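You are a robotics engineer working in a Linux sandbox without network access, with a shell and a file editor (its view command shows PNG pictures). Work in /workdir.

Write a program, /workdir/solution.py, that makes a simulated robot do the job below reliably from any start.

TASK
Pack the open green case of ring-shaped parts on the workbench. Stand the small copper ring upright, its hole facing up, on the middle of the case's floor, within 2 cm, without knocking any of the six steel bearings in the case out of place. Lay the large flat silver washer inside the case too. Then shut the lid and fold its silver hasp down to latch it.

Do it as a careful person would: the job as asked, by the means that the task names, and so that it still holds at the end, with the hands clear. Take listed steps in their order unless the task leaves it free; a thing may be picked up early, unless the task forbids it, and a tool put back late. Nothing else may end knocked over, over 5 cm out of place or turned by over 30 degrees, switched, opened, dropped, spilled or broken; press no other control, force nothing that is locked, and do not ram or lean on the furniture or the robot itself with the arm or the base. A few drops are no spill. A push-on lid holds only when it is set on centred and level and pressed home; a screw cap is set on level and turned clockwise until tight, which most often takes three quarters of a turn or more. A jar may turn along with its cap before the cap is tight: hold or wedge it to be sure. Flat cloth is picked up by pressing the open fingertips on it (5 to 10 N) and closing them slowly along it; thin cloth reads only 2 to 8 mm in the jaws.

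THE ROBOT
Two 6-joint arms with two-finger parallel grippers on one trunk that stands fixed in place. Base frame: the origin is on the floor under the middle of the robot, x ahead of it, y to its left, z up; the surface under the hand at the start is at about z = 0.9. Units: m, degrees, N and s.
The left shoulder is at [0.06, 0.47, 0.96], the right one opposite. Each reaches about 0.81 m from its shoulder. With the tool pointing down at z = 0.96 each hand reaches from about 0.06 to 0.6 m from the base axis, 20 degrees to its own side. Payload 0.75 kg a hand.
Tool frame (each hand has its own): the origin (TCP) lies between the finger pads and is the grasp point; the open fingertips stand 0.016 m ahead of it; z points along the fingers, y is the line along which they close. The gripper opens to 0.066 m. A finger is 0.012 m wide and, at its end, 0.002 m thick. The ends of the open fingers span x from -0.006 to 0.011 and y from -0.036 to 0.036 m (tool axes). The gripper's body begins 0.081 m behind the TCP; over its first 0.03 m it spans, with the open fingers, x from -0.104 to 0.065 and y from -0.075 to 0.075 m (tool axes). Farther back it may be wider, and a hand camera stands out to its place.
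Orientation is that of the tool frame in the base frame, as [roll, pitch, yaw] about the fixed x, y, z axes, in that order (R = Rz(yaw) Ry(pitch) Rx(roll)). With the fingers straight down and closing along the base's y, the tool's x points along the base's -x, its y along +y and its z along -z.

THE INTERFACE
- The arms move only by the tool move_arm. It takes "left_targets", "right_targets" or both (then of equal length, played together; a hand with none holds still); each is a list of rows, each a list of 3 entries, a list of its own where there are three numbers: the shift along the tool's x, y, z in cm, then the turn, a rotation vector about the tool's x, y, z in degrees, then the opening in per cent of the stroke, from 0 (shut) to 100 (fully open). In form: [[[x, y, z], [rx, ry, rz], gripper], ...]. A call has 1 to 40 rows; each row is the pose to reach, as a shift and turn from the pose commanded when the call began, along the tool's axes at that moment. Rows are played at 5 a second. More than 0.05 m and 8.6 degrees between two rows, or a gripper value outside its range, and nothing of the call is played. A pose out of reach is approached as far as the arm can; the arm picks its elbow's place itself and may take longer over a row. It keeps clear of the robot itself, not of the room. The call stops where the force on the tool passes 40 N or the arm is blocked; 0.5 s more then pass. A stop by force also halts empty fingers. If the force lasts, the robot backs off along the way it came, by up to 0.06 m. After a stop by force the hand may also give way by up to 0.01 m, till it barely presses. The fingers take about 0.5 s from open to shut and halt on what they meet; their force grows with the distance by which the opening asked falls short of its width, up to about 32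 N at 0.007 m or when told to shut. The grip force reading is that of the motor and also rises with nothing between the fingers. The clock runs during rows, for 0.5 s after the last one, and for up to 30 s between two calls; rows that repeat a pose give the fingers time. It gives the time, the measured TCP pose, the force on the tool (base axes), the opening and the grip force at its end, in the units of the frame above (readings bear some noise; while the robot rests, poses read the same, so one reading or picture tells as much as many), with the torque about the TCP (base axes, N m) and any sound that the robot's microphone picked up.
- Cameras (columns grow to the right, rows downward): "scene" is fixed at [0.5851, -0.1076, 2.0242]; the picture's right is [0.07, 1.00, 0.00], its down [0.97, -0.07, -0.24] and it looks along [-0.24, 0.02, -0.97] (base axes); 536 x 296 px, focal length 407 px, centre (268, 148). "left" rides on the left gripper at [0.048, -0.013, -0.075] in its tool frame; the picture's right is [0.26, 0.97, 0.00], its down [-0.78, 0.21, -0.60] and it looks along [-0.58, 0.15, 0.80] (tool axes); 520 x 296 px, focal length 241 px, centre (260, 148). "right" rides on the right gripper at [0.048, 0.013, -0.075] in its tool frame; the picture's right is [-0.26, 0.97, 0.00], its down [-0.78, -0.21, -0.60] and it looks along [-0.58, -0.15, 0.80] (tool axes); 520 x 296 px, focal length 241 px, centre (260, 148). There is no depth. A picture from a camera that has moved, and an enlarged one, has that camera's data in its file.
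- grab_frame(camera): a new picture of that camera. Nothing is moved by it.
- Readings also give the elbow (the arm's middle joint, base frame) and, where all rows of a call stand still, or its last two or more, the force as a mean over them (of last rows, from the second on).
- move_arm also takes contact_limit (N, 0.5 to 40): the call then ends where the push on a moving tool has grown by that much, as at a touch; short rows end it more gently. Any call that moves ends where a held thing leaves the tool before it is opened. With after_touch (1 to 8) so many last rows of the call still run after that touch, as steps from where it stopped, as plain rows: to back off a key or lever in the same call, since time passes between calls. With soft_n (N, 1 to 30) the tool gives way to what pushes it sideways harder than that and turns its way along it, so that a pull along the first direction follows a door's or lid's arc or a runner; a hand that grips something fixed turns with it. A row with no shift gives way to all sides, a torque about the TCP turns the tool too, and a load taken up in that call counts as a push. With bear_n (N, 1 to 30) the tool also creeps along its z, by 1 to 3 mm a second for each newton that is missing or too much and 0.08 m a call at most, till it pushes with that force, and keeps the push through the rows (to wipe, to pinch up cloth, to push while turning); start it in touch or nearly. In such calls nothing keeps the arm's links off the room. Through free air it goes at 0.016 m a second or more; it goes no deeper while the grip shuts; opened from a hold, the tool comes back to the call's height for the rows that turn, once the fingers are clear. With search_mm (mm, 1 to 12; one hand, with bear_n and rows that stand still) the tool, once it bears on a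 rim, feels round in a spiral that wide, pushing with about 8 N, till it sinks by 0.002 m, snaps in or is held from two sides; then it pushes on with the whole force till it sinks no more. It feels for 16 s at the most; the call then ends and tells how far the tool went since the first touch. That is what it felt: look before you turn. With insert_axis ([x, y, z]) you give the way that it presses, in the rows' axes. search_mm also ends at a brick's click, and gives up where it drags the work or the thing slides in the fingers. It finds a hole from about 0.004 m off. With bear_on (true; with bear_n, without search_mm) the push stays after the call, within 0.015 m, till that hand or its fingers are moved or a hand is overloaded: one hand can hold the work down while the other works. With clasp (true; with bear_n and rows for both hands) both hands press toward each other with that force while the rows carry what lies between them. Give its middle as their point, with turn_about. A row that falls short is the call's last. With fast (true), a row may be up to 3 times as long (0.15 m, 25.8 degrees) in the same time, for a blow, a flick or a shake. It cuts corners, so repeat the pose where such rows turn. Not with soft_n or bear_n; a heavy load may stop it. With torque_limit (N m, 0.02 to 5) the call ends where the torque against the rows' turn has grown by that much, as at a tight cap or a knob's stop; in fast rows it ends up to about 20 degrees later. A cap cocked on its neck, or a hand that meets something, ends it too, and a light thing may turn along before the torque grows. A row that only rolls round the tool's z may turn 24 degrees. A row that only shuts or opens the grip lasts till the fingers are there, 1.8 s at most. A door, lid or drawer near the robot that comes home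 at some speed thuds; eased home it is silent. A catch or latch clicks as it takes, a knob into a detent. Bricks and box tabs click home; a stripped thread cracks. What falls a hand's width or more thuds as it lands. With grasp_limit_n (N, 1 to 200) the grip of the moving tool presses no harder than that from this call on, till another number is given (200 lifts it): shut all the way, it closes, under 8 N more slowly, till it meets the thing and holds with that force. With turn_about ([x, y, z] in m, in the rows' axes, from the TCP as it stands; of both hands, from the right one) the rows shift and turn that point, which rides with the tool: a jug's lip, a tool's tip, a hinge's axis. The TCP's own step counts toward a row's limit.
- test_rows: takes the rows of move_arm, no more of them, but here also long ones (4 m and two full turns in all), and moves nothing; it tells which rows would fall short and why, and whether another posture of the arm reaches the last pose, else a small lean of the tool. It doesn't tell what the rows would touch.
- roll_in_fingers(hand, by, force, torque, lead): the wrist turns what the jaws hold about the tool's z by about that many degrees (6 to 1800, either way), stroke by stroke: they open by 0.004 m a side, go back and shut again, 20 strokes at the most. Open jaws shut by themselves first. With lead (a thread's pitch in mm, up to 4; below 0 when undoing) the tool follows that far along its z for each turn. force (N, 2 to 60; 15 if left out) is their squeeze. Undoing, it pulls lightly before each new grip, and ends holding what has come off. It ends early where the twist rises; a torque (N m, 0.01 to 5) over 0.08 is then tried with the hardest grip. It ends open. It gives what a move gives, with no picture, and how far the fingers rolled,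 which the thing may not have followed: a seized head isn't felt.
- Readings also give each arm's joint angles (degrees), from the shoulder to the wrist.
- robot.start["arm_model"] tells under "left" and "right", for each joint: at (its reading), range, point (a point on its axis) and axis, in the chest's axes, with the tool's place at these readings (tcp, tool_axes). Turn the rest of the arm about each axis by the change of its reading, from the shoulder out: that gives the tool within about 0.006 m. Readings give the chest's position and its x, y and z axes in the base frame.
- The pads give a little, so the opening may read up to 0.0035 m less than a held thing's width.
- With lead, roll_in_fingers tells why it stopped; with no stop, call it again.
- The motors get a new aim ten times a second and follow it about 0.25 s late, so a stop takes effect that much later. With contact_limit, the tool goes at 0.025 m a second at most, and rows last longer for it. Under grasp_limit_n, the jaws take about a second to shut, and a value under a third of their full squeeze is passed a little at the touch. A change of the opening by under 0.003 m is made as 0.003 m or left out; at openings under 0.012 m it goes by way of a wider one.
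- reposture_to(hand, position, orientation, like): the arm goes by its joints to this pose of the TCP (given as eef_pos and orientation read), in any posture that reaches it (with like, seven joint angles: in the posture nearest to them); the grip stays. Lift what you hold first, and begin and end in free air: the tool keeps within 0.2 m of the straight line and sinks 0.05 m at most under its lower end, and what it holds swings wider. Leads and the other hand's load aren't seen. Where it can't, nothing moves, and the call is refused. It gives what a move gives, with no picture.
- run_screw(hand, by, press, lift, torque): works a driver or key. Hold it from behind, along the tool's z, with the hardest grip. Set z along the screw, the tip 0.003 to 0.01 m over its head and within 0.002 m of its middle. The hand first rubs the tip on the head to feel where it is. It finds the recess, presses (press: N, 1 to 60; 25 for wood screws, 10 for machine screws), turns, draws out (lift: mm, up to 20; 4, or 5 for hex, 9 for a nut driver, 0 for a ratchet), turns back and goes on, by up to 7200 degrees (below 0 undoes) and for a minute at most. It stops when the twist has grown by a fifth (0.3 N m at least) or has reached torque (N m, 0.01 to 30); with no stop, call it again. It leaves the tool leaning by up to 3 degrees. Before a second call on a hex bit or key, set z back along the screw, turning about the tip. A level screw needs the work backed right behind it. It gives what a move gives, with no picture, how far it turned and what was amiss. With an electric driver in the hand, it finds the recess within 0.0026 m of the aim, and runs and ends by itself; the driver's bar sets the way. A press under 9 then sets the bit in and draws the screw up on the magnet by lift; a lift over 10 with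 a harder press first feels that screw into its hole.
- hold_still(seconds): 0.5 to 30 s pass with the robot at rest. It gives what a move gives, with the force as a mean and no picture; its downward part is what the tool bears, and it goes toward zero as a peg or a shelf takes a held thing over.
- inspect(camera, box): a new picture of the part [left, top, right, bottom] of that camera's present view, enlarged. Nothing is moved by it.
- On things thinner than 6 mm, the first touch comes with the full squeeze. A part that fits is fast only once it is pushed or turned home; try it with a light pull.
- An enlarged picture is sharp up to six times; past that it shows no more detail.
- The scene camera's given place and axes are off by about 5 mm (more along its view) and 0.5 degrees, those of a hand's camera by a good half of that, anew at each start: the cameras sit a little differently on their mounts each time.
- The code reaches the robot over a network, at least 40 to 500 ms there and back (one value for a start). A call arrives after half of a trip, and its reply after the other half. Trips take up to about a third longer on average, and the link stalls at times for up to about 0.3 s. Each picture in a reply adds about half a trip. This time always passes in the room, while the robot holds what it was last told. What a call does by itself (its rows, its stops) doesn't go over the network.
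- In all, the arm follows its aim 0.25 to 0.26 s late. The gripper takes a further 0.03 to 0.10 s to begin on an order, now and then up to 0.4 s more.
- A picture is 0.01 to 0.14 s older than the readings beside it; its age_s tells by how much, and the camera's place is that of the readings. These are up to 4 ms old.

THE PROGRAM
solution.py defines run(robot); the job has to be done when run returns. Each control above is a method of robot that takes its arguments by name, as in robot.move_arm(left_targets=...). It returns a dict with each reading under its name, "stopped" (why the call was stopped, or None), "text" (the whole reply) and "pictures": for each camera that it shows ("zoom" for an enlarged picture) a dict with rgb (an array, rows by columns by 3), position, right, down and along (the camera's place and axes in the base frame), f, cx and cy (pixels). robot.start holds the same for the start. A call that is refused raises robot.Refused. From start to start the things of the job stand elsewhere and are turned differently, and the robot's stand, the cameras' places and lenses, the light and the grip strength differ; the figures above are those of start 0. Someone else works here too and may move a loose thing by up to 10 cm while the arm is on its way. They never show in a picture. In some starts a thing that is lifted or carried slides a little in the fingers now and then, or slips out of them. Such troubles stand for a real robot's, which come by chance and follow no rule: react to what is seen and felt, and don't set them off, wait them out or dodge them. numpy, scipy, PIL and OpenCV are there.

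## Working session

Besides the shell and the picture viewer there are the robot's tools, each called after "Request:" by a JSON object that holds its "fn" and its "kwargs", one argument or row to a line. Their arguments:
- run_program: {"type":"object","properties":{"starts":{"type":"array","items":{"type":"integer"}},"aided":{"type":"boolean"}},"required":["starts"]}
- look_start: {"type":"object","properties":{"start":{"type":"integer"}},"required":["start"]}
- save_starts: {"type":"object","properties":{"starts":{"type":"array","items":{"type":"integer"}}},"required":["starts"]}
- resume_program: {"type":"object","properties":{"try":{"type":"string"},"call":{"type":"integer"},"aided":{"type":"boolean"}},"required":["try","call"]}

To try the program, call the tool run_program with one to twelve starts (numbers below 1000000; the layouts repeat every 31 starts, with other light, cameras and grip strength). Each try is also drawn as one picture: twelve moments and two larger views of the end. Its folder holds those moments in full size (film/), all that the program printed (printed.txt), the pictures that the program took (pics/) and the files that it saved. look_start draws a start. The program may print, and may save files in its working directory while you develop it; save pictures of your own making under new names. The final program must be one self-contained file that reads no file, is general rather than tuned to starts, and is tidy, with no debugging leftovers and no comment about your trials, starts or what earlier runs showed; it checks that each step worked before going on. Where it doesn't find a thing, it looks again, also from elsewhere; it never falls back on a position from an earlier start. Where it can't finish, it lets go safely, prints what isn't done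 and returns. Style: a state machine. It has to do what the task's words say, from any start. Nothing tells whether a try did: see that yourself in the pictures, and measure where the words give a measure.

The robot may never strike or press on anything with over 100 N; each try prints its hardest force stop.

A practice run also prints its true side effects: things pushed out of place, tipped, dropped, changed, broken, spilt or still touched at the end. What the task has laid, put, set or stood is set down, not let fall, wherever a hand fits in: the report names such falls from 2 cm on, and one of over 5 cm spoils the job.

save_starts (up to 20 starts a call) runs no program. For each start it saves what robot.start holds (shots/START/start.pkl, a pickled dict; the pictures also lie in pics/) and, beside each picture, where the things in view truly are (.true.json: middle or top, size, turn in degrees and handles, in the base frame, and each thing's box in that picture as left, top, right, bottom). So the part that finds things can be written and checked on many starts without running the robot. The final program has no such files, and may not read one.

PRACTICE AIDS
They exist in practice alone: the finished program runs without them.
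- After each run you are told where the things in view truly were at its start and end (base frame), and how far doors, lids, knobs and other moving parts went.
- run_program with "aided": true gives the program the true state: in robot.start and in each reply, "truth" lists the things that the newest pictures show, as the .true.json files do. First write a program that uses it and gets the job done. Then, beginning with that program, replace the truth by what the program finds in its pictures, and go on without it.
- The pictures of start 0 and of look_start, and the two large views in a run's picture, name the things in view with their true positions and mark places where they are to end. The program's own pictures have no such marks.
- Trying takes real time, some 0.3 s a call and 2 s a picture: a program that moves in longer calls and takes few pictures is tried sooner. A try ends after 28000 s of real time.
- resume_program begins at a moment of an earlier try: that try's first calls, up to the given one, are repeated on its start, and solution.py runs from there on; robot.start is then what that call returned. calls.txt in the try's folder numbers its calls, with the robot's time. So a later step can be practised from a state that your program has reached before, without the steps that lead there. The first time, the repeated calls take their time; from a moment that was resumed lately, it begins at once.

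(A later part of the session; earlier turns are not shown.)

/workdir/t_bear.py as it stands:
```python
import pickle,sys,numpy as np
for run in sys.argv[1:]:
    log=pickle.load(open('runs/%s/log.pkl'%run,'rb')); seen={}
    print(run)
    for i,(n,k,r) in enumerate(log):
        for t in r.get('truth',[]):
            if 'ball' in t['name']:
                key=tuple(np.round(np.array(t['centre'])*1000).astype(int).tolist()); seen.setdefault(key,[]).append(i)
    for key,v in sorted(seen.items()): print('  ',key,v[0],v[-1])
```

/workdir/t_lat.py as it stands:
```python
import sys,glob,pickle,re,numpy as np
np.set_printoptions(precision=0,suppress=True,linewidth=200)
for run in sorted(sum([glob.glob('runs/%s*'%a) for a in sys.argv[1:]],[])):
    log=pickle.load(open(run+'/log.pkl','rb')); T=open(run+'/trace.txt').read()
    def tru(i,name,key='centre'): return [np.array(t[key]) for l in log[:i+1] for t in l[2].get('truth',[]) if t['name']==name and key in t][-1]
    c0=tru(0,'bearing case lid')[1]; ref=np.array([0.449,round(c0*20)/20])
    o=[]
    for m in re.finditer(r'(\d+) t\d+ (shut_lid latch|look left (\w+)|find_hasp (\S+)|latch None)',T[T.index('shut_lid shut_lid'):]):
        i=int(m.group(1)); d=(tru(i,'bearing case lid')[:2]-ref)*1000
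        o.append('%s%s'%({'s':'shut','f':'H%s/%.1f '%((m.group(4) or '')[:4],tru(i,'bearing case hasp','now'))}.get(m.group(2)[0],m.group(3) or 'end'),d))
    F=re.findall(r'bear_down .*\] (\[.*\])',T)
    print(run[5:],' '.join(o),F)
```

Request:
{"fn": "run_program", "kwargs": {
  "starts": [185,166,167,168,169,170,171,172,173,174,175,176],
  "aided": true
}}

```text
start 185: the program ran to its end; ended at 186 s after 122 calls; force stops 0; side effects: none; picture: runs/032_start185/film.png
truly, at the start (base frame, m): bearing case top [0.45, 0.05, 0.905], turned -90.0 degrees; ball bearing middle [0.41, 0.05, 0.908], turned -87.0 degrees; ball bearing middle [0.485, 0.05, 0.908], turned -95.0 degrees; fender washer middle [0.427, 0.386, 0.901], turned 43.0 degrees; bearing case lid middle [0.57, 0.049, 1.027], turned to 110.0 degrees (shut 0.0, open 110.0); bearing case hasp middle [0.606, 0.05, 1.125], turned to 80.0 degrees (shut 0.0, open 80.0); brass knob middle [0.4, -0.28, 0.913], turned 0.0 degrees; moisture meter switch middle [0.577, 0.421, 0.93], slid to -0.0 (shut 0.0, open 0.012); moisture meter middle [0.569, 0.468, 0.913], turned 100.0 degrees; started nail middle [0.62, -0.35, 0.975], slid to 0.0 (shut 0.0, open 0.025); cordless driver chuck middle [0.63, 0.276, 1.094], turned to -0.0 degrees (shut 0.0, open 360.0); walnut serving board middle [0.63, -0.56, 0.91], turned 90.0 degrees; bar clamp middle [0.6, 0.759, 0.912], turned 0.0 degrees; ball bearing middle [0.41, 0.13, 0.908], turned -93.0 degrees; shelf beam middle [0.62, -0.27, 0.93], turned 90.0 degrees
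truly, at the end (base frame, m): bearing case lid middle [0.451, 0.051, 0.954], turned to -0.0 degrees (shut 0.0, open 110.0); bearing case hasp middle [0.362, 0.052, 0.94], turned to -0.0 degrees (shut 0.0, open 80.0); brass knob middle [0.4, -0.28, 0.913], turned 0.0 degrees; moisture meter switch middle [0.577, 0.421, 0.93], slid to -0.0 (shut 0.0, open 0.012); moisture meter middle [0.569, 0.468, 0.913], turned 100.0 degrees
truly, parts that move: bearing case lid turns from 0 (shut) to 110 (open) degrees: 110 at the start, -0 to 110 on the way, -0 at the end; bearing case hasp turns from 0 (shut) to 80 (open) degrees: 80 at the start, -0 to 80 on the way, -0 at the end; moisture meter switch slides from 0 (shut) to 12 (open) mm: -0 at the start, -0 to -0 on the way, -0 at the end; started nail slides from 0 (shut) to 25 (open) mm: 0 at the start, 0 to 0 on the way, 0 at the end; cordless driver chuck turns from 0 (shut) to 360 (open) degrees: -0 at the start, -0 to -0 on the way, -0 at the end; old nail slides from 0 (shut) to 25 (open) mm: 16 at the start, 16 to 16 on the way, 16 at the end; centre top bench drawer slides from 0 (shut) to 380 (open) mm: 0 at the start, 0 to 0 on the way, 0 at the end; centre middle bench drawer slides from 0 (shut) to 380 (open) mm: 0 at the start, 0 to 0 on the way, 0 at the end
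Done: the ring and the washer are in the case, the lid is shut and the hasp is latched.

start 166: the program ran to its end; ended at 193 s after 125 calls; force stops 0; side effects: none; picture: runs/032_start166/film.png
truly, at the start (base frame, m): bearing case top [0.45, -0.05, 0.905], turned -90.0 degrees; ball bearing middle [0.41, -0.05, 0.908], turned -87.0 degrees; ball bearing middle [0.485, -0.05, 0.908], turned -95.0 degrees; fender washer middle [0.422, 0.319, 0.901], turned 62.0 degrees; bearing case lid middle [0.57, -0.051, 1.027], turned to 110.0 degrees (shut 0.0, open 110.0); bearing case hasp middle [0.606, -0.05, 1.125], turned to 80.0 degrees (shut 0.0, open 80.0); brass knob middle [0.4, -0.38, 0.913], turned 0.0 degrees; started nail middle [0.62, -0.45, 0.975], slid to 0.0 (shut 0.0, open 0.025); bar clamp middle [0.6, 0.659, 0.912], turned 0.0 degrees; moisture meter middle [0.569, 0.368, 0.913], turned 100.0 degrees; moisture meter switch middle [0.577, 0.321, 0.93], slid to -0.0 (shut 0.0, open 0.012); bar clamp jaw middle [0.555, 0.656, 0.912], slid to -0.0 (shut 0.0, open 0.16); shelf beam middle [0.62, -0.37, 0.93], turned 90.0 degrees; bar clamp pad middle [0.547, 0.69, 0.912], slid to 0.0 (shut 0.0, open 0.024); ball bearing middle [0.41, -0.13, 0.908], turned -95.0 degrees; cordless driver chuck middle [0.63, 0.176, 1.094], turned to -0.0 degrees (shut 0.0, open 360.0)
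truly, at the end (base frame, m): bearing case lid middle [0.452, -0.048, 0.954], turned to -0.0 degrees (shut 0.0, open 110.0); bearing case hasp middle [0.364, -0.047, 0.94], turned to -0.0 degrees (shut 0.0, open 80.0); brass knob middle [0.4, -0.38, 0.913], turned 0.0 degrees; bar clamp middle [0.6, 0.659, 0.912], turned 0.0 degrees; moisture meter middle [0.569, 0.368, 0.913], turned 100.0 degrees
truly, parts that move: bearing case lid turns from 0 (shut) to 110 (open) degrees: 110 at the start, -0 to 110 on the way, -0 at the end; bearing case hasp turns from 0 (shut) to 80 (open) degrees: 80 at the start, -0 to 80 on the way, -0 at the end; started nail slides from 0 (shut) to 25 (open) mm: 0 at the start, 0 to 0 on the way, 0 at the end; moisture meter switch slides from 0 (shut) to 12 (open) mm: -0 at the start, -0 to -0 on the way, -0 at the end; bar clamp jaw slides from 0 (shut) to 160 (open) mm: -0 at the start, -0 to -0 on the way, -0 at the end; bar clamp pad slides from 0 (shut) to 24 (open) mm: 0 at the start, 0 to 0 on the way, 0 at the end; cordless driver chuck turns from 0 (shut) to 360 (open) degrees: -0 at the start, -0 to -0 on the way, -0 at the end; centre top bench drawer slides from 0 (shut) to 380 (open) mm: 0 at the start, 0 to 0 on the way, 0 at the end
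Done: the ring and the washer are in the case, the lid is shut and the hasp is latched.

start 167: the program ran to its end; ended at 244 s after 158 calls; force stops 0; side effects: none; picture: runs/032_start167/film.png
truly, at the start (base frame, m): copper ferrule middle [0.343, -0.137, 0.908], turned 129.0 degrees; bearing case top [0.45, 0.05, 0.905], turned -90.0 degrees; ball bearing middle [0.41, 0.05, 0.908], turned -87.0 degrees; ball bearing middle [0.485, 0.05, 0.908], turned -95.0 degrees; fender washer middle [0.562, 0.309, 0.901], turned 20.0 degrees; bearing case lid middle [0.57, 0.049, 1.027], turned to 110.0 degrees (shut 0.0, open 110.0); bearing case hasp middle [0.606, 0.05, 1.125], turned to 80.0 degrees (shut 0.0, open 80.0); brass knob middle [0.4, -0.28, 0.913], turned 0.0 degrees; moisture meter switch middle [0.577, 0.421, 0.93], slid to -0.0 (shut 0.0, open 0.012); moisture meter middle [0.569, 0.468, 0.913], turned 100.0 degrees; started nail middle [0.62, -0.35, 0.975], slid to 0.0 (shut 0.0, open 0.025); cordless driver chuck middle [0.63, 0.276, 1.094], turned to -0.0 degrees (shut 0.0, open 360.0); walnut serving board middle [0.63, -0.56, 0.91], turned 90.0 degrees; bar clamp middle [0.6, 0.759, 0.912], turned 0.0 degrees; ball bearing middle [0.41, 0.13, 0.908], turned -93.0 degrees; shelf beam middle [0.62, -0.27, 0.93], turned 90.0 degrees
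truly, at the end (base frame, m): bearing case lid middle [0.451, 0.053, 0.954], turned to -0.0 degrees (shut 0.0, open 110.0); bearing case hasp middle [0.363, 0.053, 0.94], turned to -0.0 degrees (shut 0.0, open 80.0); brass knob middle [0.4, -0.28, 0.913], turned 0.0 degrees; moisture meter middle [0.569, 0.468, 0.913], turned 100.0 degrees
truly, parts that move: bearing case lid turns from 0 (shut) to 110 (open) degrees: 110 at the start, -0 to 110 on the way, -0 at the end; bearing case hasp turns from 0 (shut) to 80 (open) degrees: 80 at the start, -0 to 80 on the way, -0 at the end; moisture meter switch slides from 0 (shut) to 12 (open) mm: -0 at the start, -0 to -0 on the way, -0 at the end; started nail slides from 0 (shut) to 25 (open) mm: 0 at the start, 0 to 0 on the way, 0 at the end; cordless driver chuck turns from 0 (shut) to 360 (open) degrees: -0 at the start, -0 to -0 on the way, -0 at the end; centre top bench drawer slides from 0 (shut) to 380 (open) mm: 0 at the start, 0 to 0 on the way, 0 at the end; cordless driver trigger slides from 0 (shut) to 8 (open) mm: -0 at the start, -0 to -0 on the way, -0 at the end; cordless driver direction switch slides from 0 (shut) to 8 (open) mm: 0 at the start, 0 to 0 on the way, 0 at the end
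Done: the ring and the washer are in the case, the lid is shut and the hasp is latched.

start 168: the program ran to its end; ended at 177 s after 95 calls; force stops 0; side effects: none; picture: runs/032_start168/film.png
truly, at the start (base frame, m): copper ferrule middle [0.349, -0.275, 0.908], turned 7.0 degrees; bearing case top [0.45, 0.05, 0.905], turned -90.0 degrees; ball bearing middle [0.41, 0.05, 0.908], turned -87.0 degrees; ball bearing middle [0.485, 0.05, 0.908], turned -95.0 degrees; fender washer middle [0.485, 0.322, 0.901], turned 90.0 degrees; bearing case lid middle [0.57, 0.049, 1.027], turned to 110.0 degrees (shut 0.0, open 110.0); bearing case hasp middle [0.606, 0.05, 1.125], turned to 80.0 degrees (shut 0.0, open 80.0); brass knob middle [0.4, -0.28, 0.913], turned 0.0 degrees; moisture meter switch middle [0.577, 0.421, 0.93], slid to -0.0 (shut 0.0, open 0.012); moisture meter middle [0.569, 0.468, 0.913], turned 100.0 degrees; started nail middle [0.62, -0.35, 0.975], slid to 0.0 (shut 0.0, open 0.025); cordless driver chuck middle [0.63, 0.276, 1.094], turned to -0.0 degrees (shut 0.0, open 360.0); walnut serving board middle [0.63, -0.56, 0.91], turned 90.0 degrees; bar clamp middle [0.6, 0.759, 0.912], turned 0.0 degrees; ball bearing middle [0.41, 0.13, 0.908], turned -93.0 degrees; shelf beam middle [0.62, -0.27, 0.93], turned 90.0 degrees
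truly, at the end (base frame, m): bearing case lid middle [0.45, 0.052, 0.954], turned to -0.0 degrees (shut 0.0, open 110.0); bearing case hasp middle [0.361, 0.052, 0.94], turned to -0.0 degrees (shut 0.0, open 80.0); brass knob middle [0.4, -0.28, 0.913], turned 0.0 degrees; moisture meter switch middle [0.577, 0.421, 0.93], slid to -0.0 (shut 0.0, open 0.012); moisture meter middle [0.569, 0.468, 0.913], turned 100.0 degrees
truly, parts that move: bearing case lid turns from 0 (shut) to 110 (open) degrees: 110 at the start, -0 to 110 on the way, -0 at the end; bearing case hasp turns from 0 (shut) to 80 (open) degrees: 80 at the start, -0 to 80 on the way, -0 at the end; moisture meter switch slides from 0 (shut) to 12 (open) mm: -0 at the start, -0 to -0 on the way, -0 at the end; started nail slides from 0 (shut) to 25 (open) mm: 0 at the start, 0 to 0 on the way, 0 at the end; cordless driver chuck turns from 0 (shut) to 360 (open) degrees: -0 at the start, -0 to -0 on the way, -0 at the end; centre top bench drawer slides from 0 (shut) to 380 (open) mm: 0 at the start, 0 to 0 on the way, 0 at the end; cordless driver direction switch slides from 0 (shut) to 8 (open) mm: 0 at the start, 0 to 0 on the way, 0 at the end; battery pack release lever turns from 0 (shut) to 45 (open) degrees: -0 at the start, -0 to -0 on the way, -0 at the end
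Done: the ring and the washer are in the case, the lid is shut and the hasp is latched.

start 169: the program ran to its end; ended at 218 s after 108 calls; force stops 0; side effects: none; picture: runs/032_start169/film.png
truly, at the start (base frame, m): copper ferrule middle [0.314, -0.258, 0.908], turned 85.0 degrees; bearing case top [0.45, 0.05, 0.905], turned -90.0 degrees; ball bearing middle [0.41, 0.05, 0.908], turned -87.0 degrees; ball bearing middle [0.485, 0.05, 0.908], turned -95.0 degrees; fender washer middle [0.349, 0.347, 0.901], turned 177.0 degrees; bearing case lid middle [0.57, 0.049, 1.027], turned to 110.0 degrees (shut 0.0, open 110.0); bearing case hasp middle [0.606, 0.05, 1.125], turned to 80.0 degrees (shut 0.0, open 80.0); brass knob middle [0.4, -0.28, 0.913], turned 0.0 degrees; moisture meter switch middle [0.577, 0.421, 0.93], slid to -0.0 (shut 0.0, open 0.012); moisture meter middle [0.569, 0.468, 0.913], turned 100.0 degrees; started nail middle [0.62, -0.35, 0.975], slid to 0.0 (shut 0.0, open 0.025); cordless driver chuck middle [0.63, 0.276, 1.094], turned to -0.0 degrees (shut 0.0, open 360.0); walnut serving board middle [0.63, -0.56, 0.91], turned 90.0 degrees; bar clamp middle [0.6, 0.759, 0.912], turned 0.0 degrees; ball bearing middle [0.41, 0.13, 0.908], turned -93.0 degrees; shelf beam middle [0.62, -0.27, 0.93], turned 90.0 degrees
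truly, at the end (base frame, m): bearing case lid middle [0.45, 0.052, 0.954], turned to -0.0 degrees (shut 0.0, open 110.0); bearing case hasp middle [0.361, 0.052, 0.94], turned to -0.0 degrees (shut 0.0, open 80.0); brass knob middle [0.4, -0.28, 0.913], turned 0.0 degrees; moisture meter switch middle [0.577, 0.421, 0.93], slid to -0.0 (shut 0.0, open 0.012); moisture meter middle [0.569, 0.468, 0.913], turned 100.0 degrees
truly, parts that move: bearing case lid turns from 0 (shut) to 110 (open) degrees: 110 at the start, -0 to 110 on the way, -0 at the end; bearing case hasp turns from 0 (shut) to 80 (open) degrees: 80 at the start, -0 to 80 on the way, -0 at the end; moisture meter switch slides from 0 (shut) to 12 (open) mm: -0 at the start, -0 to -0 on the way, -0 at the end; started nail slides from 0 (shut) to 25 (open) mm: 0 at the start, 0 to 0 on the way, 0 at the end; cordless driver chuck turns from 0 (shut) to 360 (open) degrees: -0 at the start, -0 to -0 on the way, -0 at the end; old nail slides from 0 (shut) to 25 (open) mm: 16 at the start, 16 to 16 on the way, 16 at the end; centre top bench drawer slides from 0 (shut) to 380 (open) mm: 0 at the start, 0 to 0 on the way, 0 at the end; cordless driver direction switch slides from 0 (shut) to 8 (open) mm: 0 at the start, 0 to 0 on the way, 0 at the end
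Done: the ring and the washer are in the case, the lid is shut and the hasp is latched.

start 170: the program ran to its end; ended at 223 s after 109 calls; force stops 0; side effects: none; picture: runs/032_start170/film.png
truly, at the start (base frame, m): copper ferrule middle [0.381, -0.213, 0.908], turned 68.0 degrees; bearing case top [0.45, 0.05, 0.905], turned -90.0 degrees; ball bearing middle [0.41, 0.05, 0.908], turned -87.0 degrees; ball bearing middle [0.485, 0.05, 0.908], turned -95.0 degrees; fender washer middle [0.463, 0.364, 0.901], turned -13.0 degrees; bearing case lid middle [0.57, 0.049, 1.027], turned to 110.0 degrees (shut 0.0, open 110.0); bearing case hasp middle [0.606, 0.05, 1.125], turned to 80.0 degrees (shut 0.0, open 80.0); brass knob middle [0.4, -0.28, 0.913], turned 0.0 degrees; moisture meter switch middle [0.577, 0.421, 0.93], slid to -0.0 (shut 0.0, open 0.012); moisture meter middle [0.569, 0.468, 0.913], turned 100.0 degrees; started nail middle [0.62, -0.35, 0.975], slid to 0.0 (shut 0.0, open 0.025); cordless driver chuck middle [0.63, 0.276, 1.094], turned to -0.0 degrees (shut 0.0, open 360.0); walnut serving board middle [0.63, -0.56, 0.91], turned 90.0 degrees; bar clamp middle [0.6, 0.759, 0.912], turned 0.0 degrees; ball bearing middle [0.41, 0.13, 0.908], turned -93.0 degrees; shelf beam middle [0.62, -0.27, 0.93], turned 90.0 degrees
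truly, at the end (base frame, m): bearing case lid middle [0.452, 0.051, 0.954], turned to -0.0 degrees (shut 0.0, open 110.0); bearing case hasp middle [0.364, 0.052, 0.94], turned to -0.0 degrees (shut 0.0, open 80.0); brass knob middle [0.4, -0.28, 0.913], turned 0.0 degrees; moisture meter switch middle [0.577, 0.421, 0.93], slid to -0.0 (shut 0.0, open 0.012); moisture meter middle [0.569, 0.468, 0.913], turned 100.0 degrees
truly, parts that move: bearing case lid turns from 0 (shut) to 110 (open) degrees: 110 at the start, -0 to 110 on the way, -0 at the end; bearing case hasp turns from 0 (shut) to 80 (open) degrees: 80 at the start, -0 to 80 on the way, -0 at the end; moisture meter switch slides from 0 (shut) to 12 (open) mm: -0 at the start, -0 to -0 on the way, -0 at the end; started nail slides from 0 (shut) to 25 (open) mm: 0 at the start, 0 to 0 on the way, 0 at the end; cordless driver chuck turns from 0 (shut) to 360 (open) degrees: -0 at the start, -0 to -0 on the way, -0 at the end; old nail slides from 0 (shut) to 25 (open) mm: 16 at the start, 16 to 16 on the way, 16 at the end
Done: the ring and the washer are in the case, the lid is shut and the hasp is latched.

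start 171: the program ran to its end; ended at 281 s after 171 calls; force stops 0; side effects: none; picture: runs/032_start171/film.png
truly, at the start (base frame, m): copper ferrule middle [0.45, -0.225, 0.908], turned 18.0 degrees; bearing case top [0.45, 0.1, 0.905], turned -90.0 degrees; ball bearing middle [0.41, 0.1, 0.908], turned -87.0 degrees; ball bearing middle [0.485, 0.1, 0.908], turned -95.0 degrees; fender washer middle [0.519, 0.272, 0.901], turned -103.0 degrees; bearing case lid middle [0.57, 0.099, 1.027], turned to 110.0 degrees (shut 0.0, open 110.0); bearing case hasp middle [0.606, 0.1, 1.125], turned to 80.0 degrees (shut 0.0, open 80.0); brass knob middle [0.4, -0.23, 0.913], turned 0.0 degrees; moisture meter switch middle [0.577, 0.471, 0.93], slid to -0.0 (shut 0.0, open 0.012); cordless driver chuck middle [0.63, 0.326, 1.094], turned to -0.0 degrees (shut 0.0, open 360.0); moisture meter middle [0.569, 0.518, 0.913], turned 100.0 degrees; ball bearing middle [0.41, 0.18, 0.908], turned -93.0 degrees; walnut serving board middle [0.63, -0.51, 0.91], turned 90.0 degrees; ball bearing middle [0.485, 0.18, 0.908], turned -95.0 degrees; cordless driver trigger middle [0.684, 0.316, 1.051], slid to -0.0 (shut 0.0, open 0.008); cordless driver direction switch middle [0.691, 0.319, 1.07], slid to 0.0 (shut 0.0, open 0.008)
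truly, at the end (base frame, m): bearing case lid middle [0.45, 0.102, 0.954], turned to -0.0 degrees (shut 0.0, open 110.0); bearing case hasp middle [0.362, 0.102, 0.94], turned to -0.0 degrees (shut 0.0, open 80.0); brass knob middle [0.4, -0.23, 0.913], turned 0.0 degrees; moisture meter switch middle [0.577, 0.471, 0.93], slid to -0.0 (shut 0.0, open 0.012); moisture meter middle [0.569, 0.518, 0.913], turned 100.0 degrees
truly, parts that move: bearing case lid turns from 0 (shut) to 110 (open) degrees: 110 at the start, -0 to 110 on the way, -0 at the end; bearing case hasp turns from 0 (shut) to 80 (open) degrees: 80 at the start, -0 to 80 on the way, -0 at the end; moisture meter switch slides from 0 (shut) to 12 (open) mm: -0 at the start, -0 to -0 on the way, -0 at the end; cordless driver chuck turns from 0 (shut) to 360 (open) degrees: -0 at the start, -0 to -0 on the way, -0 at the end; cordless driver trigger slides from 0 (shut) to 8 (open) mm: -0 at the start, -0 to -0 on the way, -0 at the end; cordless driver direction switch slides from 0 (shut) to 8 (open) mm: 0 at the start, 0 to 0 on the way, 0 at the end; south top bench drawer slides from 0 (shut) to 380 (open) mm: -0 at the start, -0 to -0 on the way, -0 at the end; centre top bench drawer slides from 0 (shut) to 380 (open) mm: 0 at the start, 0 to 0 on the way, 0 at the end
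Done: the ring and the washer are in the case, the lid is shut and the hasp is latched.

start 172: the program ran to its end; ended at 189 s after 117 calls; force stops 0; side effects: none; picture: runs/032_start172/film.png
truly, at the start (base frame, m): bearing case top [0.45, -0.05, 0.905], turned -90.0 degrees; ball bearing middle [0.41, -0.05, 0.908], turned -87.0 degrees; ball bearing middle [0.485, -0.05, 0.908], turned -95.0 degrees; fender washer middle [0.496, 0.253, 0.901], turned 20.0 degrees; bearing case lid middle [0.57, -0.051, 1.027], turned to 110.0 degrees (shut 0.0, open 110.0); bearing case hasp middle [0.606, -0.05, 1.125], turned to 80.0 degrees (shut 0.0, open 80.0); brass knob middle [0.4, -0.38, 0.913], turned 0.0 degrees; started nail middle [0.62, -0.45, 0.975], slid to 0.0 (shut 0.0, open 0.025); bar clamp middle [0.6, 0.659, 0.912], turned 0.0 degrees; moisture meter middle [0.569, 0.368, 0.913], turned 100.0 degrees; bar clamp jaw middle [0.555, 0.656, 0.912], slid to -0.0 (shut 0.0, open 0.16); shelf beam middle [0.62, -0.37, 0.93], turned 90.0 degrees; bar clamp pad middle [0.547, 0.69, 0.912], slid to 0.0 (shut 0.0, open 0.024); north top bench drawer middle [0.479, 0.445, 0.77], slid to 0.0 (shut 0.0, open 0.38); ball bearing middle [0.41, -0.13, 0.908], turned -95.0 degrees; cordless driver chuck middle [0.63, 0.176, 1.094], turned to -0.0 degrees (shut 0.0, open 360.0)
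truly, at the end (base frame, m): bearing case lid middle [0.45, -0.049, 0.954], turned to -0.0 degrees (shut 0.0, open 110.0); bearing case hasp middle [0.362, -0.048, 0.94], turned to -0.0 degrees (shut 0.0, open 80.0); brass knob middle [0.4, -0.38, 0.913], turned 0.0 degrees; moisture meter middle [0.569, 0.368, 0.913], turned 100.0 degrees
truly, parts that move: bearing case lid turns from 0 (shut) to 110 (open) degrees: 110 at the start, -0 to 110 on the way, -0 at the end; bearing case hasp turns from 0 (shut) to 80 (open) degrees: 80 at the start, -0 to 80 on the way, -0 at the end; started nail slides from 0 (shut) to 25 (open) mm: 0 at the start, 0 to 0 on the way, 0 at the end; bar clamp jaw slides from 0 (shut) to 160 (open) mm: -0 at the start, -0 to -0 on the way, -0 at the end; bar clamp pad slides from 0 (shut) to 24 (open) mm: 0 at the start, 0 to 0 on the way, 0 at the end; north top bench drawer slides from 0 (shut) to 380 (open) mm: 0 at the start, 0 to 0 on the way, 0 at the end; cordless driver chuck turns from 0 (shut) to 360 (open) degrees: -0 at the start, -0 to -0 on the way, -0 at the end; centre top bench drawer slides from 0 (shut) to 380 (open) mm: 0 at the start, 0 to 0 on the way, 0 at the end
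Done: the ring and the washer are in the case, the lid is shut and the hasp is latched.

start 173: the program ran to its end; ended at 221 s after 134 calls; force stops 0; side effects: none; picture: runs/032_start173/film.png
truly, at the start (base frame, m): copper ferrule middle [0.508, -0.147, 0.908], turned -36.0 degrees; bearing case top [0.45, 0.1, 0.905], turned -90.0 degrees; ball bearing middle [0.41, 0.1, 0.908], turned -87.0 degrees; ball bearing middle [0.485, 0.1, 0.908], turned -95.0 degrees; fender washer middle [0.539, 0.393, 0.901], turned 54.0 degrees; bearing case lid middle [0.57, 0.099, 1.027], turned to 110.0 degrees (shut 0.0, open 110.0); bearing case hasp middle [0.606, 0.1, 1.125], turned to 80.0 degrees (shut 0.0, open 80.0); moisture meter switch middle [0.577, 0.471, 0.93], slid to -0.0 (shut 0.0, open 0.012); brass knob middle [0.4, -0.23, 0.913], turned 0.0 degrees; cordless driver chuck middle [0.63, 0.326, 1.094], turned to -0.0 degrees (shut 0.0, open 360.0); moisture meter middle [0.569, 0.518, 0.913], turned 100.0 degrees; ball bearing middle [0.41, 0.18, 0.908], turned -93.0 degrees; walnut serving board middle [0.63, -0.51, 0.91], turned 90.0 degrees; ball bearing middle [0.485, 0.18, 0.908], turned -95.0 degrees; cordless driver trigger middle [0.684, 0.316, 1.051], slid to -0.0 (shut 0.0, open 0.008); cordless driver direction switch middle [0.691, 0.319, 1.07], slid to 0.0 (shut 0.0, open 0.008)
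truly, at the end (base frame, m): bearing case lid middle [0.451, 0.102, 0.954], turned to -0.0 degrees (shut 0.0, open 110.0); bearing case hasp middle [0.363, 0.103, 0.94], turned to 0.1 degrees (shut 0.0, open 80.0); brass knob middle [0.4, -0.23, 0.913], turned 0.0 degrees; moisture meter switch middle [0.577, 0.471, 0.93], slid to -0.0 (shut 0.0, open 0.012); moisture meter middle [0.569, 0.518, 0.913], turned 100.0 degrees; cordless driver chuck middle [0.63, 0.326, 1.094], turned to -0.0 degrees (shut 0.0, open 360.0)
truly, parts that move: bearing case lid turns from 0 (shut) to 110 (open) degrees: 110 at the start, -0 to 110 on the way, -0 at the end; bearing case hasp turns from 0 (shut) to 80 (open) degrees: 80 at the start, -0 to 80 on the way, 0.1 at the end; moisture meter switch slides from 0 (shut) to 12 (open) mm: -0 at the start, -0 to -0 on the way, -0 at the end; cordless driver chuck turns from 0 (shut) to 360 (open) degrees: -0 at the start, -0 to -0 on the way, -0 at the end; cordless driver trigger slides from 0 (shut) to 8 (open) mm: -0 at the start, -0 to -0 on the way, -0 at the end; cordless driver direction switch slides from 0 (shut) to 8 (open) mm: 0 at the start, 0 to 0 on the way, 0 at the end; centre top bench drawer slides from 0 (shut) to 380 (open) mm: 0 at the start, 0 to 0 on the way, 0 at the end; old nail slides from 0 (shut) to 25 (open) mm: 16 at the start, 16 to 16 on the way, 16 at the end
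Done: the ring and the washer are in the case, the lid is shut and the hasp is latched.

start 174: the program ran to its end; ended at 189 s after 117 calls; force stops 0; side effects: none; picture: runs/032_start174/film.png
truly, at the start (base frame, m): copper ferrule middle [0.36, -0.217, 0.908], turned -121.0 degrees; bearing case top [0.45, 0.1, 0.905], turned -90.0 degrees; ball bearing middle [0.41, 0.1, 0.908], turned -87.0 degrees; ball bearing middle [0.485, 0.1, 0.908], turned -95.0 degrees; fender washer middle [0.507, 0.389, 0.901], turned 83.0 degrees; bearing case lid middle [0.57, 0.099, 1.027], turned to 110.0 degrees (shut 0.0, open 110.0); bearing case hasp middle [0.606, 0.1, 1.125], turned to 80.0 degrees (shut 0.0, open 80.0); brass knob middle [0.4, -0.23, 0.913], turned 0.0 degrees; moisture meter switch middle [0.577, 0.471, 0.93], slid to -0.0 (shut 0.0, open 0.012); cordless driver chuck middle [0.63, 0.326, 1.094], turned to -0.0 degrees (shut 0.0, open 360.0); moisture meter middle [0.569, 0.518, 0.913], turned 100.0 degrees; ball bearing middle [0.41, 0.18, 0.908], turned -93.0 degrees; walnut serving board middle [0.63, -0.51, 0.91], turned 90.0 degrees; ball bearing middle [0.485, 0.18, 0.908], turned -95.0 degrees; cordless driver trigger middle [0.684, 0.316, 1.051], slid to -0.0 (shut 0.0, open 0.008)
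truly, at the end (base frame, m): bearing case lid middle [0.451, 0.102, 0.954], turned to -0.0 degrees (shut 0.0, open 110.0); bearing case hasp middle [0.363, 0.103, 0.94], turned to -0.0 degrees (shut 0.0, open 80.0); brass knob middle [0.4, -0.23, 0.913], turned 0.0 degrees; moisture meter switch middle [0.577, 0.471, 0.93], slid to -0.0 (shut 0.0, open 0.012); moisture meter middle [0.569, 0.518, 0.913], turned 100.0 degrees
truly, parts that move: bearing case lid turns from 0 (shut) to 110 (open) degrees: 110 at the start, -0 to 110 on the way, -0 at the end; bearing case hasp turns from 0 (shut) to 80 (open) degrees: 80 at the start, -0 to 80 on the way, -0 at the end; moisture meter switch slides from 0 (shut) to 12 (open) mm: -0 at the start, -0 to -0 on the way, -0 at the end; cordless driver chuck turns from 0 (shut) to 360 (open) degrees: -0 at the start, -0 to -0 on the way, -0 at the end; cordless driver trigger slides from 0 (shut) to 8 (open) mm: -0 at the start, -0 to -0 on the way, -0 at the end; started nail slides from 0 (shut) to 25 (open) mm: 0 at the start, 0 to 0 on the way, 0 at the end; centre top bench drawer slides from 0 (shut) to 380 (open) mm: 0 at the start, 0 to 0 on the way, 0 at the end; centre middle bench drawer slides from 0 (shut) to 380 (open) mm: 0 at the start, 0 to 0 on the way, 0 at the end
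Done: the ring and the washer are in the case, the lid is shut and the hasp is latched.

start 175: the program ran to its end; ended at 176 s after 94 calls; force stops 0; side effects: none; picture: runs/032_start175/film.png
truly, at the start (base frame, m): copper ferrule middle [0.345, -0.286, 0.908], turned 99.0 degrees; bearing case top [0.45, 0.05, 0.905], turned -90.0 degrees; ball bearing middle [0.41, 0.05, 0.908], turned -87.0 degrees; ball bearing middle [0.485, 0.05, 0.908], turned -95.0 degrees; fender washer middle [0.42, 0.219, 0.901], turned 22.0 degrees; bearing case lid middle [0.57, 0.049, 1.027], turned to 110.0 degrees (shut 0.0, open 110.0); bearing case hasp middle [0.606, 0.05, 1.125], turned to 80.0 degrees (shut 0.0, open 80.0); brass knob middle [0.4, -0.28, 0.913], turned 0.0 degrees; moisture meter switch middle [0.577, 0.421, 0.93], slid to -0.0 (shut 0.0, open 0.012); moisture meter middle [0.569, 0.468, 0.913], turned 100.0 degrees; started nail middle [0.62, -0.35, 0.975], slid to 0.0 (shut 0.0, open 0.025); cordless driver chuck middle [0.63, 0.276, 1.094], turned to -0.0 degrees (shut 0.0, open 360.0); walnut serving board middle [0.63, -0.56, 0.91], turned 90.0 degrees; south top bench drawer middle [0.479, -0.435, 0.77], slid to -0.0 (shut 0.0, open 0.38); bar clamp middle [0.6, 0.759, 0.912], turned 0.0 degrees; ball bearing middle [0.41, 0.13, 0.908], turned -93.0 degrees
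truly, at the end (base frame, m): bearing case lid middle [0.451, 0.051, 0.954], turned to -0.0 degrees (shut 0.0, open 110.0); bearing case hasp middle [0.363, 0.052, 0.94], turned to -0.0 degrees (shut 0.0, open 80.0); brass knob middle [0.4, -0.28, 0.913], turned 0.0 degrees; moisture meter middle [0.569, 0.468, 0.913], turned 100.0 degrees
truly, parts that move: bearing case lid turns from 0 (shut) to 110 (open) degrees: 110 at the start, -0 to 110 on the way, -0 at the end; bearing case hasp turns from 0 (shut) to 80 (open) degrees: 80 at the start, -0 to 80 on the way, -0 at the end; moisture meter switch slides from 0 (shut) to 12 (open) mm: -0 at the start, -0 to -0 on the way, -0 at the end; started nail slides from 0 (shut) to 25 (open) mm: 0 at the start, 0 to 0 on the way, 0 at the end; cordless driver chuck turns from 0 (shut) to 360 (open) degrees: -0 at the start, -0 to -0 on the way, -0 at the end; south top bench drawer slides from 0 (shut) to 380 (open) mm: -0 at the start, -0 to -0 on the way, -0 at the end; centre top bench drawer slides from 0 (shut) to 380 (open) mm: 0 at the start, 0 to 0 on the way, 0 at the end; south middle bench drawer slides from 0 (shut) to 380 (open) mm: 0 at the start, 0 to 0 on the way, 0 at the end
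Done: the ring and the washer are in the case, the lid is shut and the hasp is latched.

start 176: the program ran to its end; ended at 191 s after 121 calls; force stops 0; side effects: none; picture: runs/032_start176/film.png
truly, at the start (base frame, m): bearing case top [0.45, 0.05, 0.905], turned -90.0 degrees; ball bearing middle [0.41, 0.05, 0.908], turned -87.0 degrees; ball bearing middle [0.485, 0.05, 0.908], turned -95.0 degrees; fender washer middle [0.383, 0.297, 0.901], turned -163.0 degrees; bearing case lid middle [0.57, 0.049, 1.027], turned to 110.0 degrees (shut 0.0, open 110.0); bearing case hasp middle [0.606, 0.05, 1.125], turned to 80.0 degrees (shut 0.0, open 80.0); brass knob middle [0.4, -0.28, 0.913], turned 0.0 degrees; moisture meter switch middle [0.577, 0.421, 0.93], slid to -0.0 (shut 0.0, open 0.012); moisture meter middle [0.569, 0.468, 0.913], turned 100.0 degrees; started nail middle [0.62, -0.35, 0.975], slid to 0.0 (shut 0.0, open 0.025); cordless driver chuck middle [0.63, 0.276, 1.094], turned to -0.0 degrees (shut 0.0, open 360.0); walnut serving board middle [0.63, -0.56, 0.91], turned 90.0 degrees; bar clamp middle [0.6, 0.759, 0.912], turned 0.0 degrees; ball bearing middle [0.41, 0.13, 0.908], turned -93.0 degrees; shelf beam middle [0.62, -0.27, 0.93], turned 90.0 degrees
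truly, at the end (base frame, m): bearing case lid middle [0.451, 0.052, 0.954], turned to -0.0 degrees (shut 0.0, open 110.0); bearing case hasp middle [0.363, 0.052, 0.94], turned to -0.0 degrees (shut 0.0, open 80.0); brass knob middle [0.4, -0.28, 0.913], turned 0.0 degrees; moisture meter middle [0.569, 0.468, 0.913], turned 100.0 degrees; moisture meter switch middle [0.577, 0.421, 0.93], slid to -0.0 (shut 0.0, open 0.012)
truly, parts that move: bearing case lid turns from 0 (shut) to 110 (open) degrees: 110 at the start, -0 to 110 on the way, -0 at the end; bearing case hasp turns from 0 (shut) to 80 (open) degrees: 80 at the start, -0 to 80 on the way, -0 at the end; moisture meter switch slides from 0 (shut) to 12 (open) mm: -0 at the start, -0 to -0 on the way, -0 at the end; started nail slides from 0 (shut) to 25 (open) mm: 0 at the start, 0 to 0 on the way, 0 at the end; cordless driver chuck turns from 0 (shut) to 360 (open) degrees: -0 at the start, -0 to -0 on the way, -0 at the end; centre top bench drawer slides from 0 (shut) to 380 (open) mm: 0 at the start, 0 to 0 on the way, 0 at the end; old nail slides from 0 (shut) to 25 (open) mm: 16 at the start, 16 to 16 on the way, 16 at the end; cordless driver direction switch slides from 0 (shut) to 8 (open) mm: 0 at the start, 0 to 0 on the way, 0 at the end
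Done: the ring and the washer are in the case, the lid is shut and the hasp is latched.
```

```bash
cd /workdir && python sm.py 032; python t_lat.py 032
```

```text
032_start166 t193 plans 3 slip 1 miss 0 stops 0 nolook 0 moved 0 lid 1 strokes 2 R 2,0 z913 t0 W 6,41 z906 t0 bear 1 case [3. 3. 0.] hasp -0.0 | ok
032_start167 t244 plans 4 slip 1 miss 0 stops 0 nolook 3 moved 0 lid 1 strokes 2 R 4,4 z913 t0 W -4,43 z906 t0 bear 4 case [2. 3. 0.] hasp -0.0 | ok
032_start168 t176 plans 2 slip 0 miss 0 stops 0 nolook 0 moved 0 lid 1 strokes 1 R 1,-1 z913 t0 W -1,47 z906 t0 bear 1 case [1. 3. 0.] hasp -0.0 | ok
032_start169 t218 plans 3 slip 0 miss 1 stops 0 nolook 1 moved 0 lid 1 strokes 1 R -1,1 z913 t0 W -6,48 z906 t0 bear 1 case [1. 2. 0.] hasp -0.0 | ok
032_start170 t223 plans 3 slip 0 miss 1 stops 0 nolook 0 moved 0 lid 1 strokes 1 R 3,2 z913 t0 W -4,46 z906 t0 bear 1 case [3. 2. 0.] hasp -0.0 | ok
032_start171 t281 plans 6 slip 1 miss 1 stops 0 nolook 0 moved 0 lid 1 strokes 2 R 3,-1 z913 t0 W -1,43 z906 t0 bear 1 case [1. 2. 0.] hasp -0.0 | ok
032_start172 t189 plans 3 slip 0 miss 1 stops 0 nolook 0 moved 0 lid 1 strokes 2 R 4,0 z913 t0 W -1,48 z906 t0 bear 1 case [1. 2. 0.] hasp -0.0 | ok
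032_start173 t220 plans 4 slip 0 miss 1 stops 0 nolook 3 moved 0 lid 1 strokes 1 R 3,-1 z913 t0 W 0,38 z906 t0 bear 1 case [2. 3. 0.] hasp 0.1 | ok
032_start174 t189 plans 3 slip 0 miss 0 stops 0 nolook 1 moved 0 lid 1 strokes 1 R 2,1 z913 t0 W 1,47 z906 t0 bear 1 case [2. 3. 0.] hasp -0.0 | ok
032_start175 t176 plans 2 slip 0 miss 0 stops 0 nolook 1 moved 0 lid 1 strokes 1 R 2,-2 z913 t0 W 2,41 z906 t0 bear 0 case [2. 2. 0.] hasp -0.0 | ok
032_start176 t190 plans 3 slip 0 miss 1 stops 0 nolook 1 moved 0 lid 1 strokes 1 R -1,4 z913 t0 W -3,49 z906 t0 bear 1 case [2. 3. 0.] hasp -0.0 | ok
032_start185 t186 plans 3 slip 0 miss 1 stops 0 nolook 1 moved 0 lid 1 strokes 2 R 2,0 z913 t0 W -1,49 z906 t0 bear 1 case [1. 2. 0.] hasp -0.0 | ok
032_start166 shut[ 0. -1.] True[2. 2.] True[3. 2.] H5.40/3.8 [3. 2.] True[3. 2.] True[3. 2.] H1.73/-0.0 [3. 2.] end[3. 2.] ['[5.1, 4.4, 26.7]']
032_start167 shut[-1. -1.] True[0. 1.] True[2. 2.] H3.54/2.1 [2. 2.] True[2. 2.] True[2. 2.] H1.69/0.0 [2. 2.] end[2. 3.] ['[6.7, 7.2, 25.7]']
032_start168 shut[-2. -1.] True[-1.  1.] True[1. 2.] H0.35/-0.0 [1. 2.] end[1. 2.] ['[7.5, 7.3, 25.8]']
032_start169 shut[-2. -1.] True[-1.  1.] True[1. 2.] H1.16/-0.0 [1. 2.] end[1. 2.] ['[8.0, 7.8, 26.7]']
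032_start170 shut[ 0. -1.] True[1. 0.] True[3. 1.] H1.42/-0.0 [3. 1.] end[3. 1.] ['[7.3, 7.0, 27.1]']
032_start171 shut[-2. -1.] True[-1.  1.] True[0. 1.] H2.25/-0.0 [0. 1.] True[1. 2.] True[1. 2.] H2.15/-0.0 [1. 2.] end[1. 2.] ['[5.7, 6.9, 24.1]']
032_start172 shut[-1. -1.] True[0. 0.] True[1. 1.] H3.02/1.6 [1. 1.] True[1. 1.] True[1. 1.] H0.67/-0.0 [1. 1.] end[1. 1.] ['[-0.2, -0.2, 23.3]']
032_start173 shut[-1. -1.] True[1. 1.] True[2. 2.] H1.06/0.1 [2. 2.] end[2. 2.] ['[5.0, 4.1, 23.7]']
032_start174 shut[-1. -1.] True[0. 1.] True[2. 2.] H0.45/-0.0 [2. 2.] end[2. 2.] ['[8.6, 7.9, 25.2]']
032_start175 shut[ 0. -1.] True[1. 0.] True[2. 1.] H-1.3/-0.0 [2. 1.] end[2. 1.] ['[6.5, 8.0, 25.7]']
032_start176 shut[-1. -1.] True[1. 1.] True[2. 2.] H-1.5/-0.0 [2. 2.] end[2. 2.] ['[7.0, 8.8, 28.1]']
032_start185 shut[-1. -1.] True[0. 0.] True[1. 1.] H3.80/-0.0 [1. 1.] True[1. 1.] True[2. 1.] H3.04/-0.0 [2. 1.] end[2. 1.] ['[7.3, 8.2, 26.7]']
```

```bash
cd /workdir && python t_bear.py 032_start167; grep -v " move \|look \|set_grip" runs/032_start167/trace.txt | cut -c1-220 | head -90
```

```text
032_start167
   (409, -30, 908) 79 102
   (409, 50, 908) 79 136
   (409, 130, 908) 79 136
   (410, -30, 908) 12 78
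   (410, 50, 908) 0 78
   (410, 51, 908) 137 141
   (410, 130, 908) 0 78
   (410, 131, 908) 137 141
   (412, 52, 908) 142 142
   (412, 53, 908) 143 154
   (412, 132, 908) 142 142
   (412, 133, 908) 143 154
   (413, -32, 908) 103 136
   (413, -31, 908) 137 137
   (413, 53, 908) 155 158
   (413, 133, 908) 155 157
   (414, -30, 908) 138 141
   (415, -29, 908) 142 150
   (416, -29, 908) 151 154
   (416, -28, 908) 155 157
   (484, -30, 908) 79 136
   (484, 50, 908) 79 136
   (484, 130, 908) 79 136
   (485, -30, 908) 12 78
   (485, -29, 908) 137 137
   (485, -28, 908) 138 138
   (485, 50, 908) 0 78
   (485, 51, 908) 137 137
   (485, 52, 908) 138 141
   (485, 130, 908) 12 78
   (485, 131, 908) 137 137
   (485, 132, 908) 138 141
   (486, -28, 908) 139 141
   (487, -27, 908) 142 154
   (487, 53, 908) 142 154
   (487, 133, 908) 142 154
   (488, -26, 908) 155 157
   (488, 54, 908) 155 158
   (488, 134, 908) 155 157
   = truth 1 copper ferrule ([343, -137, 908], '', 0)
   = truth 1 fender washer ([562, 309, 901], '', 0)
   = truth 1 bearing case lid 110
   = truth 1 bearing case hasp 80
8 t3 find_case Case([454.   48.7] -1.3 108.9)
9 t3 find_case Case([453.5  47.6] -1.0 108.9)
9 t3 sightings ring []
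9 t3 sightings ring []
9 t3 sightings ring [Part([ 345.2 -140.9  900. ] 10 0.00)]
9 t3 sightings ring []
9 t3 sightings ring []
10 t3 sightings ring [Part([ 343.5 -139.4  900. ] None 0.33)]
10 t3 sightings washer []
10 t3 sightings washer [Part([566.5 304.6 900. ] None 6.52)]
10 t3 sightings washer []
10 t3 sightings washer []
10 t3 sightings washer []
11 t3 sightings washer [Part([565.5 303.6 900. ] None 9.46)]
   = truth 12 bearing case ([450, 50, 924], '', 0)
18 t20 find_bearings [[35, -81], [-40, -82], [34, -1], [-42, 77], [-41, -2], [33, 79]]
18 t20 survey place_ring
19 t20 find_case Case([453.3  47.3] -0.8 108.8)
20 t20 sightings ring [Part([ 344.  -140.3  900. ] None 0.32)]
20 t20 plan Plan(4.4 right [45 35] [75 35] [451.4 -82.7 453.3  47.3 905. ])
24 t27 sightings ring [Part([ 345.  -139.7  900. ] None 0.98)]
26 t30 take True
   = truth 27 copper ferrule ([343, -138, 971], '', 1)
   = truth 28 copper ferrule ([448, -81, 972], '', 0)
29 t34 case_has_moved False
   = truth 31 copper ferrule ([451, 50, 968], '', 1)
31 t37 carry True
   = truth 32 copper ferrule ([450, 50, 924], '', 1)
   = truth 33 copper ferrule ([452, 53, 913], '', 0)
34 t41 set_down True
36 t48 place_ring place_ring
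37 t48 find_case Case([453.3  47.4] -0.7 108.7)
38 t48 sightings ring [Part([453.8  48.9 905. ] None 0.67)]
38 t48 place_ring place_washer
39 t48 find_case Case([453.2  47.4] -0.7 108.7)
40 t48 sightings washer [Part([565.5 303.6 900. ] None 9.61)]
40 t48 plan Plan(13.6 left [180 -25] [ 90 -25] [454.8 177.4 449.8  95.5 905. ])
44 t59 sightings washer [Part([566.5 302.6 900. ] None 4.76)]
46 t61 sightings washer [Part([565.5 302.6 900. ] None 2.18)]
   = truth 48 fender washer ([562, 305, 901], '', 0)
48 t64 take True
   = truth 49 fender washer ([563, 304, 971], '', 1)
   = truth 50 fender washer ([491, 307, 901], '', 0)
   ! 50 ['stopped in row 5 (left hand): the held thing left the tool; the commanded pose is now the measured one']
50 t68 carry False
52 t76 place_washer place_washer
53 t76 find_case Case([453.3  47.3] -0.8 108.8)
54 t76 sightings washer []
55 t76 sightings washer []
56 t76 sightings washer [Part([495.3 302.3 900. ] None 9.67)]
57 t76 sightings washer []
58 t76 sightings washer []
59 t76 sightings washer []
60 t76 sightings washer [Part([495.3 302.3 900. ] None 13.46)]
60 t76 plan Plan(2.4 left [210 -15] [ 90 -15] [455.2 177.3 450.   95.4 905. ])
64 t87 sightings washer [Part([495.3 302.3 900. ] None 8.74)]
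66 t89 sightings washer [Part([494.3 302.3 900. ] None 6.98)]
   = truth 69 fender washer ([496, 310, 901], '', 0)
69 t93 take True
   = truth 70 fender washer ([497, 308, 965], '', 1)
   = truth 71 fender washer ([397, 176, 967], '', 4)
   = truth 72 fender washer ([449, 175, 965], '', 4)
73 t104 case_has_moved False
   = truth 75 fender washer ([444, 94, 964], '', 7)
75 t106 carry True
   = truth 76 fender washer ([442, 94, 914], '', 7)
   = truth 77 fender washer ([444, 94, 916], '', 7)
   = truth 78 fender washer ([446, 93, 906], '', 0)
   = truth 79 copper ferrule ([451, 53, 913], '', 0)
   = truth 79 fender washer ([445, 93, 906], '', 0)
   = truth 79 bearing case ([449, 50, 924], '', 0)
79 t112 set_down True
   = truth 81 copper ferrule ([405, 0, 913], '', 0)
81 t119 place_washer place_washer
82 t119 find_case Case([452.4  47.5] -0.6 108.8)
83 t119 sightings washer [Part([448.   89.4 905. ] None 21.88)]
84 t119 find_case Case([452.3  47.5] -0.5 108.6)
85 t119 sightings ring []
86 t119 sightings ring []
87 t119 sightings ring []
88 t119 sightings ring []
89 t119 sightings ring []
90 t119 sightings ring []
92 t124 sightings ring []
94 t127 sightings ring [Part([408.   -3.6 905. ] None 0.62)]
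95 t131 place_washer place_ring
```

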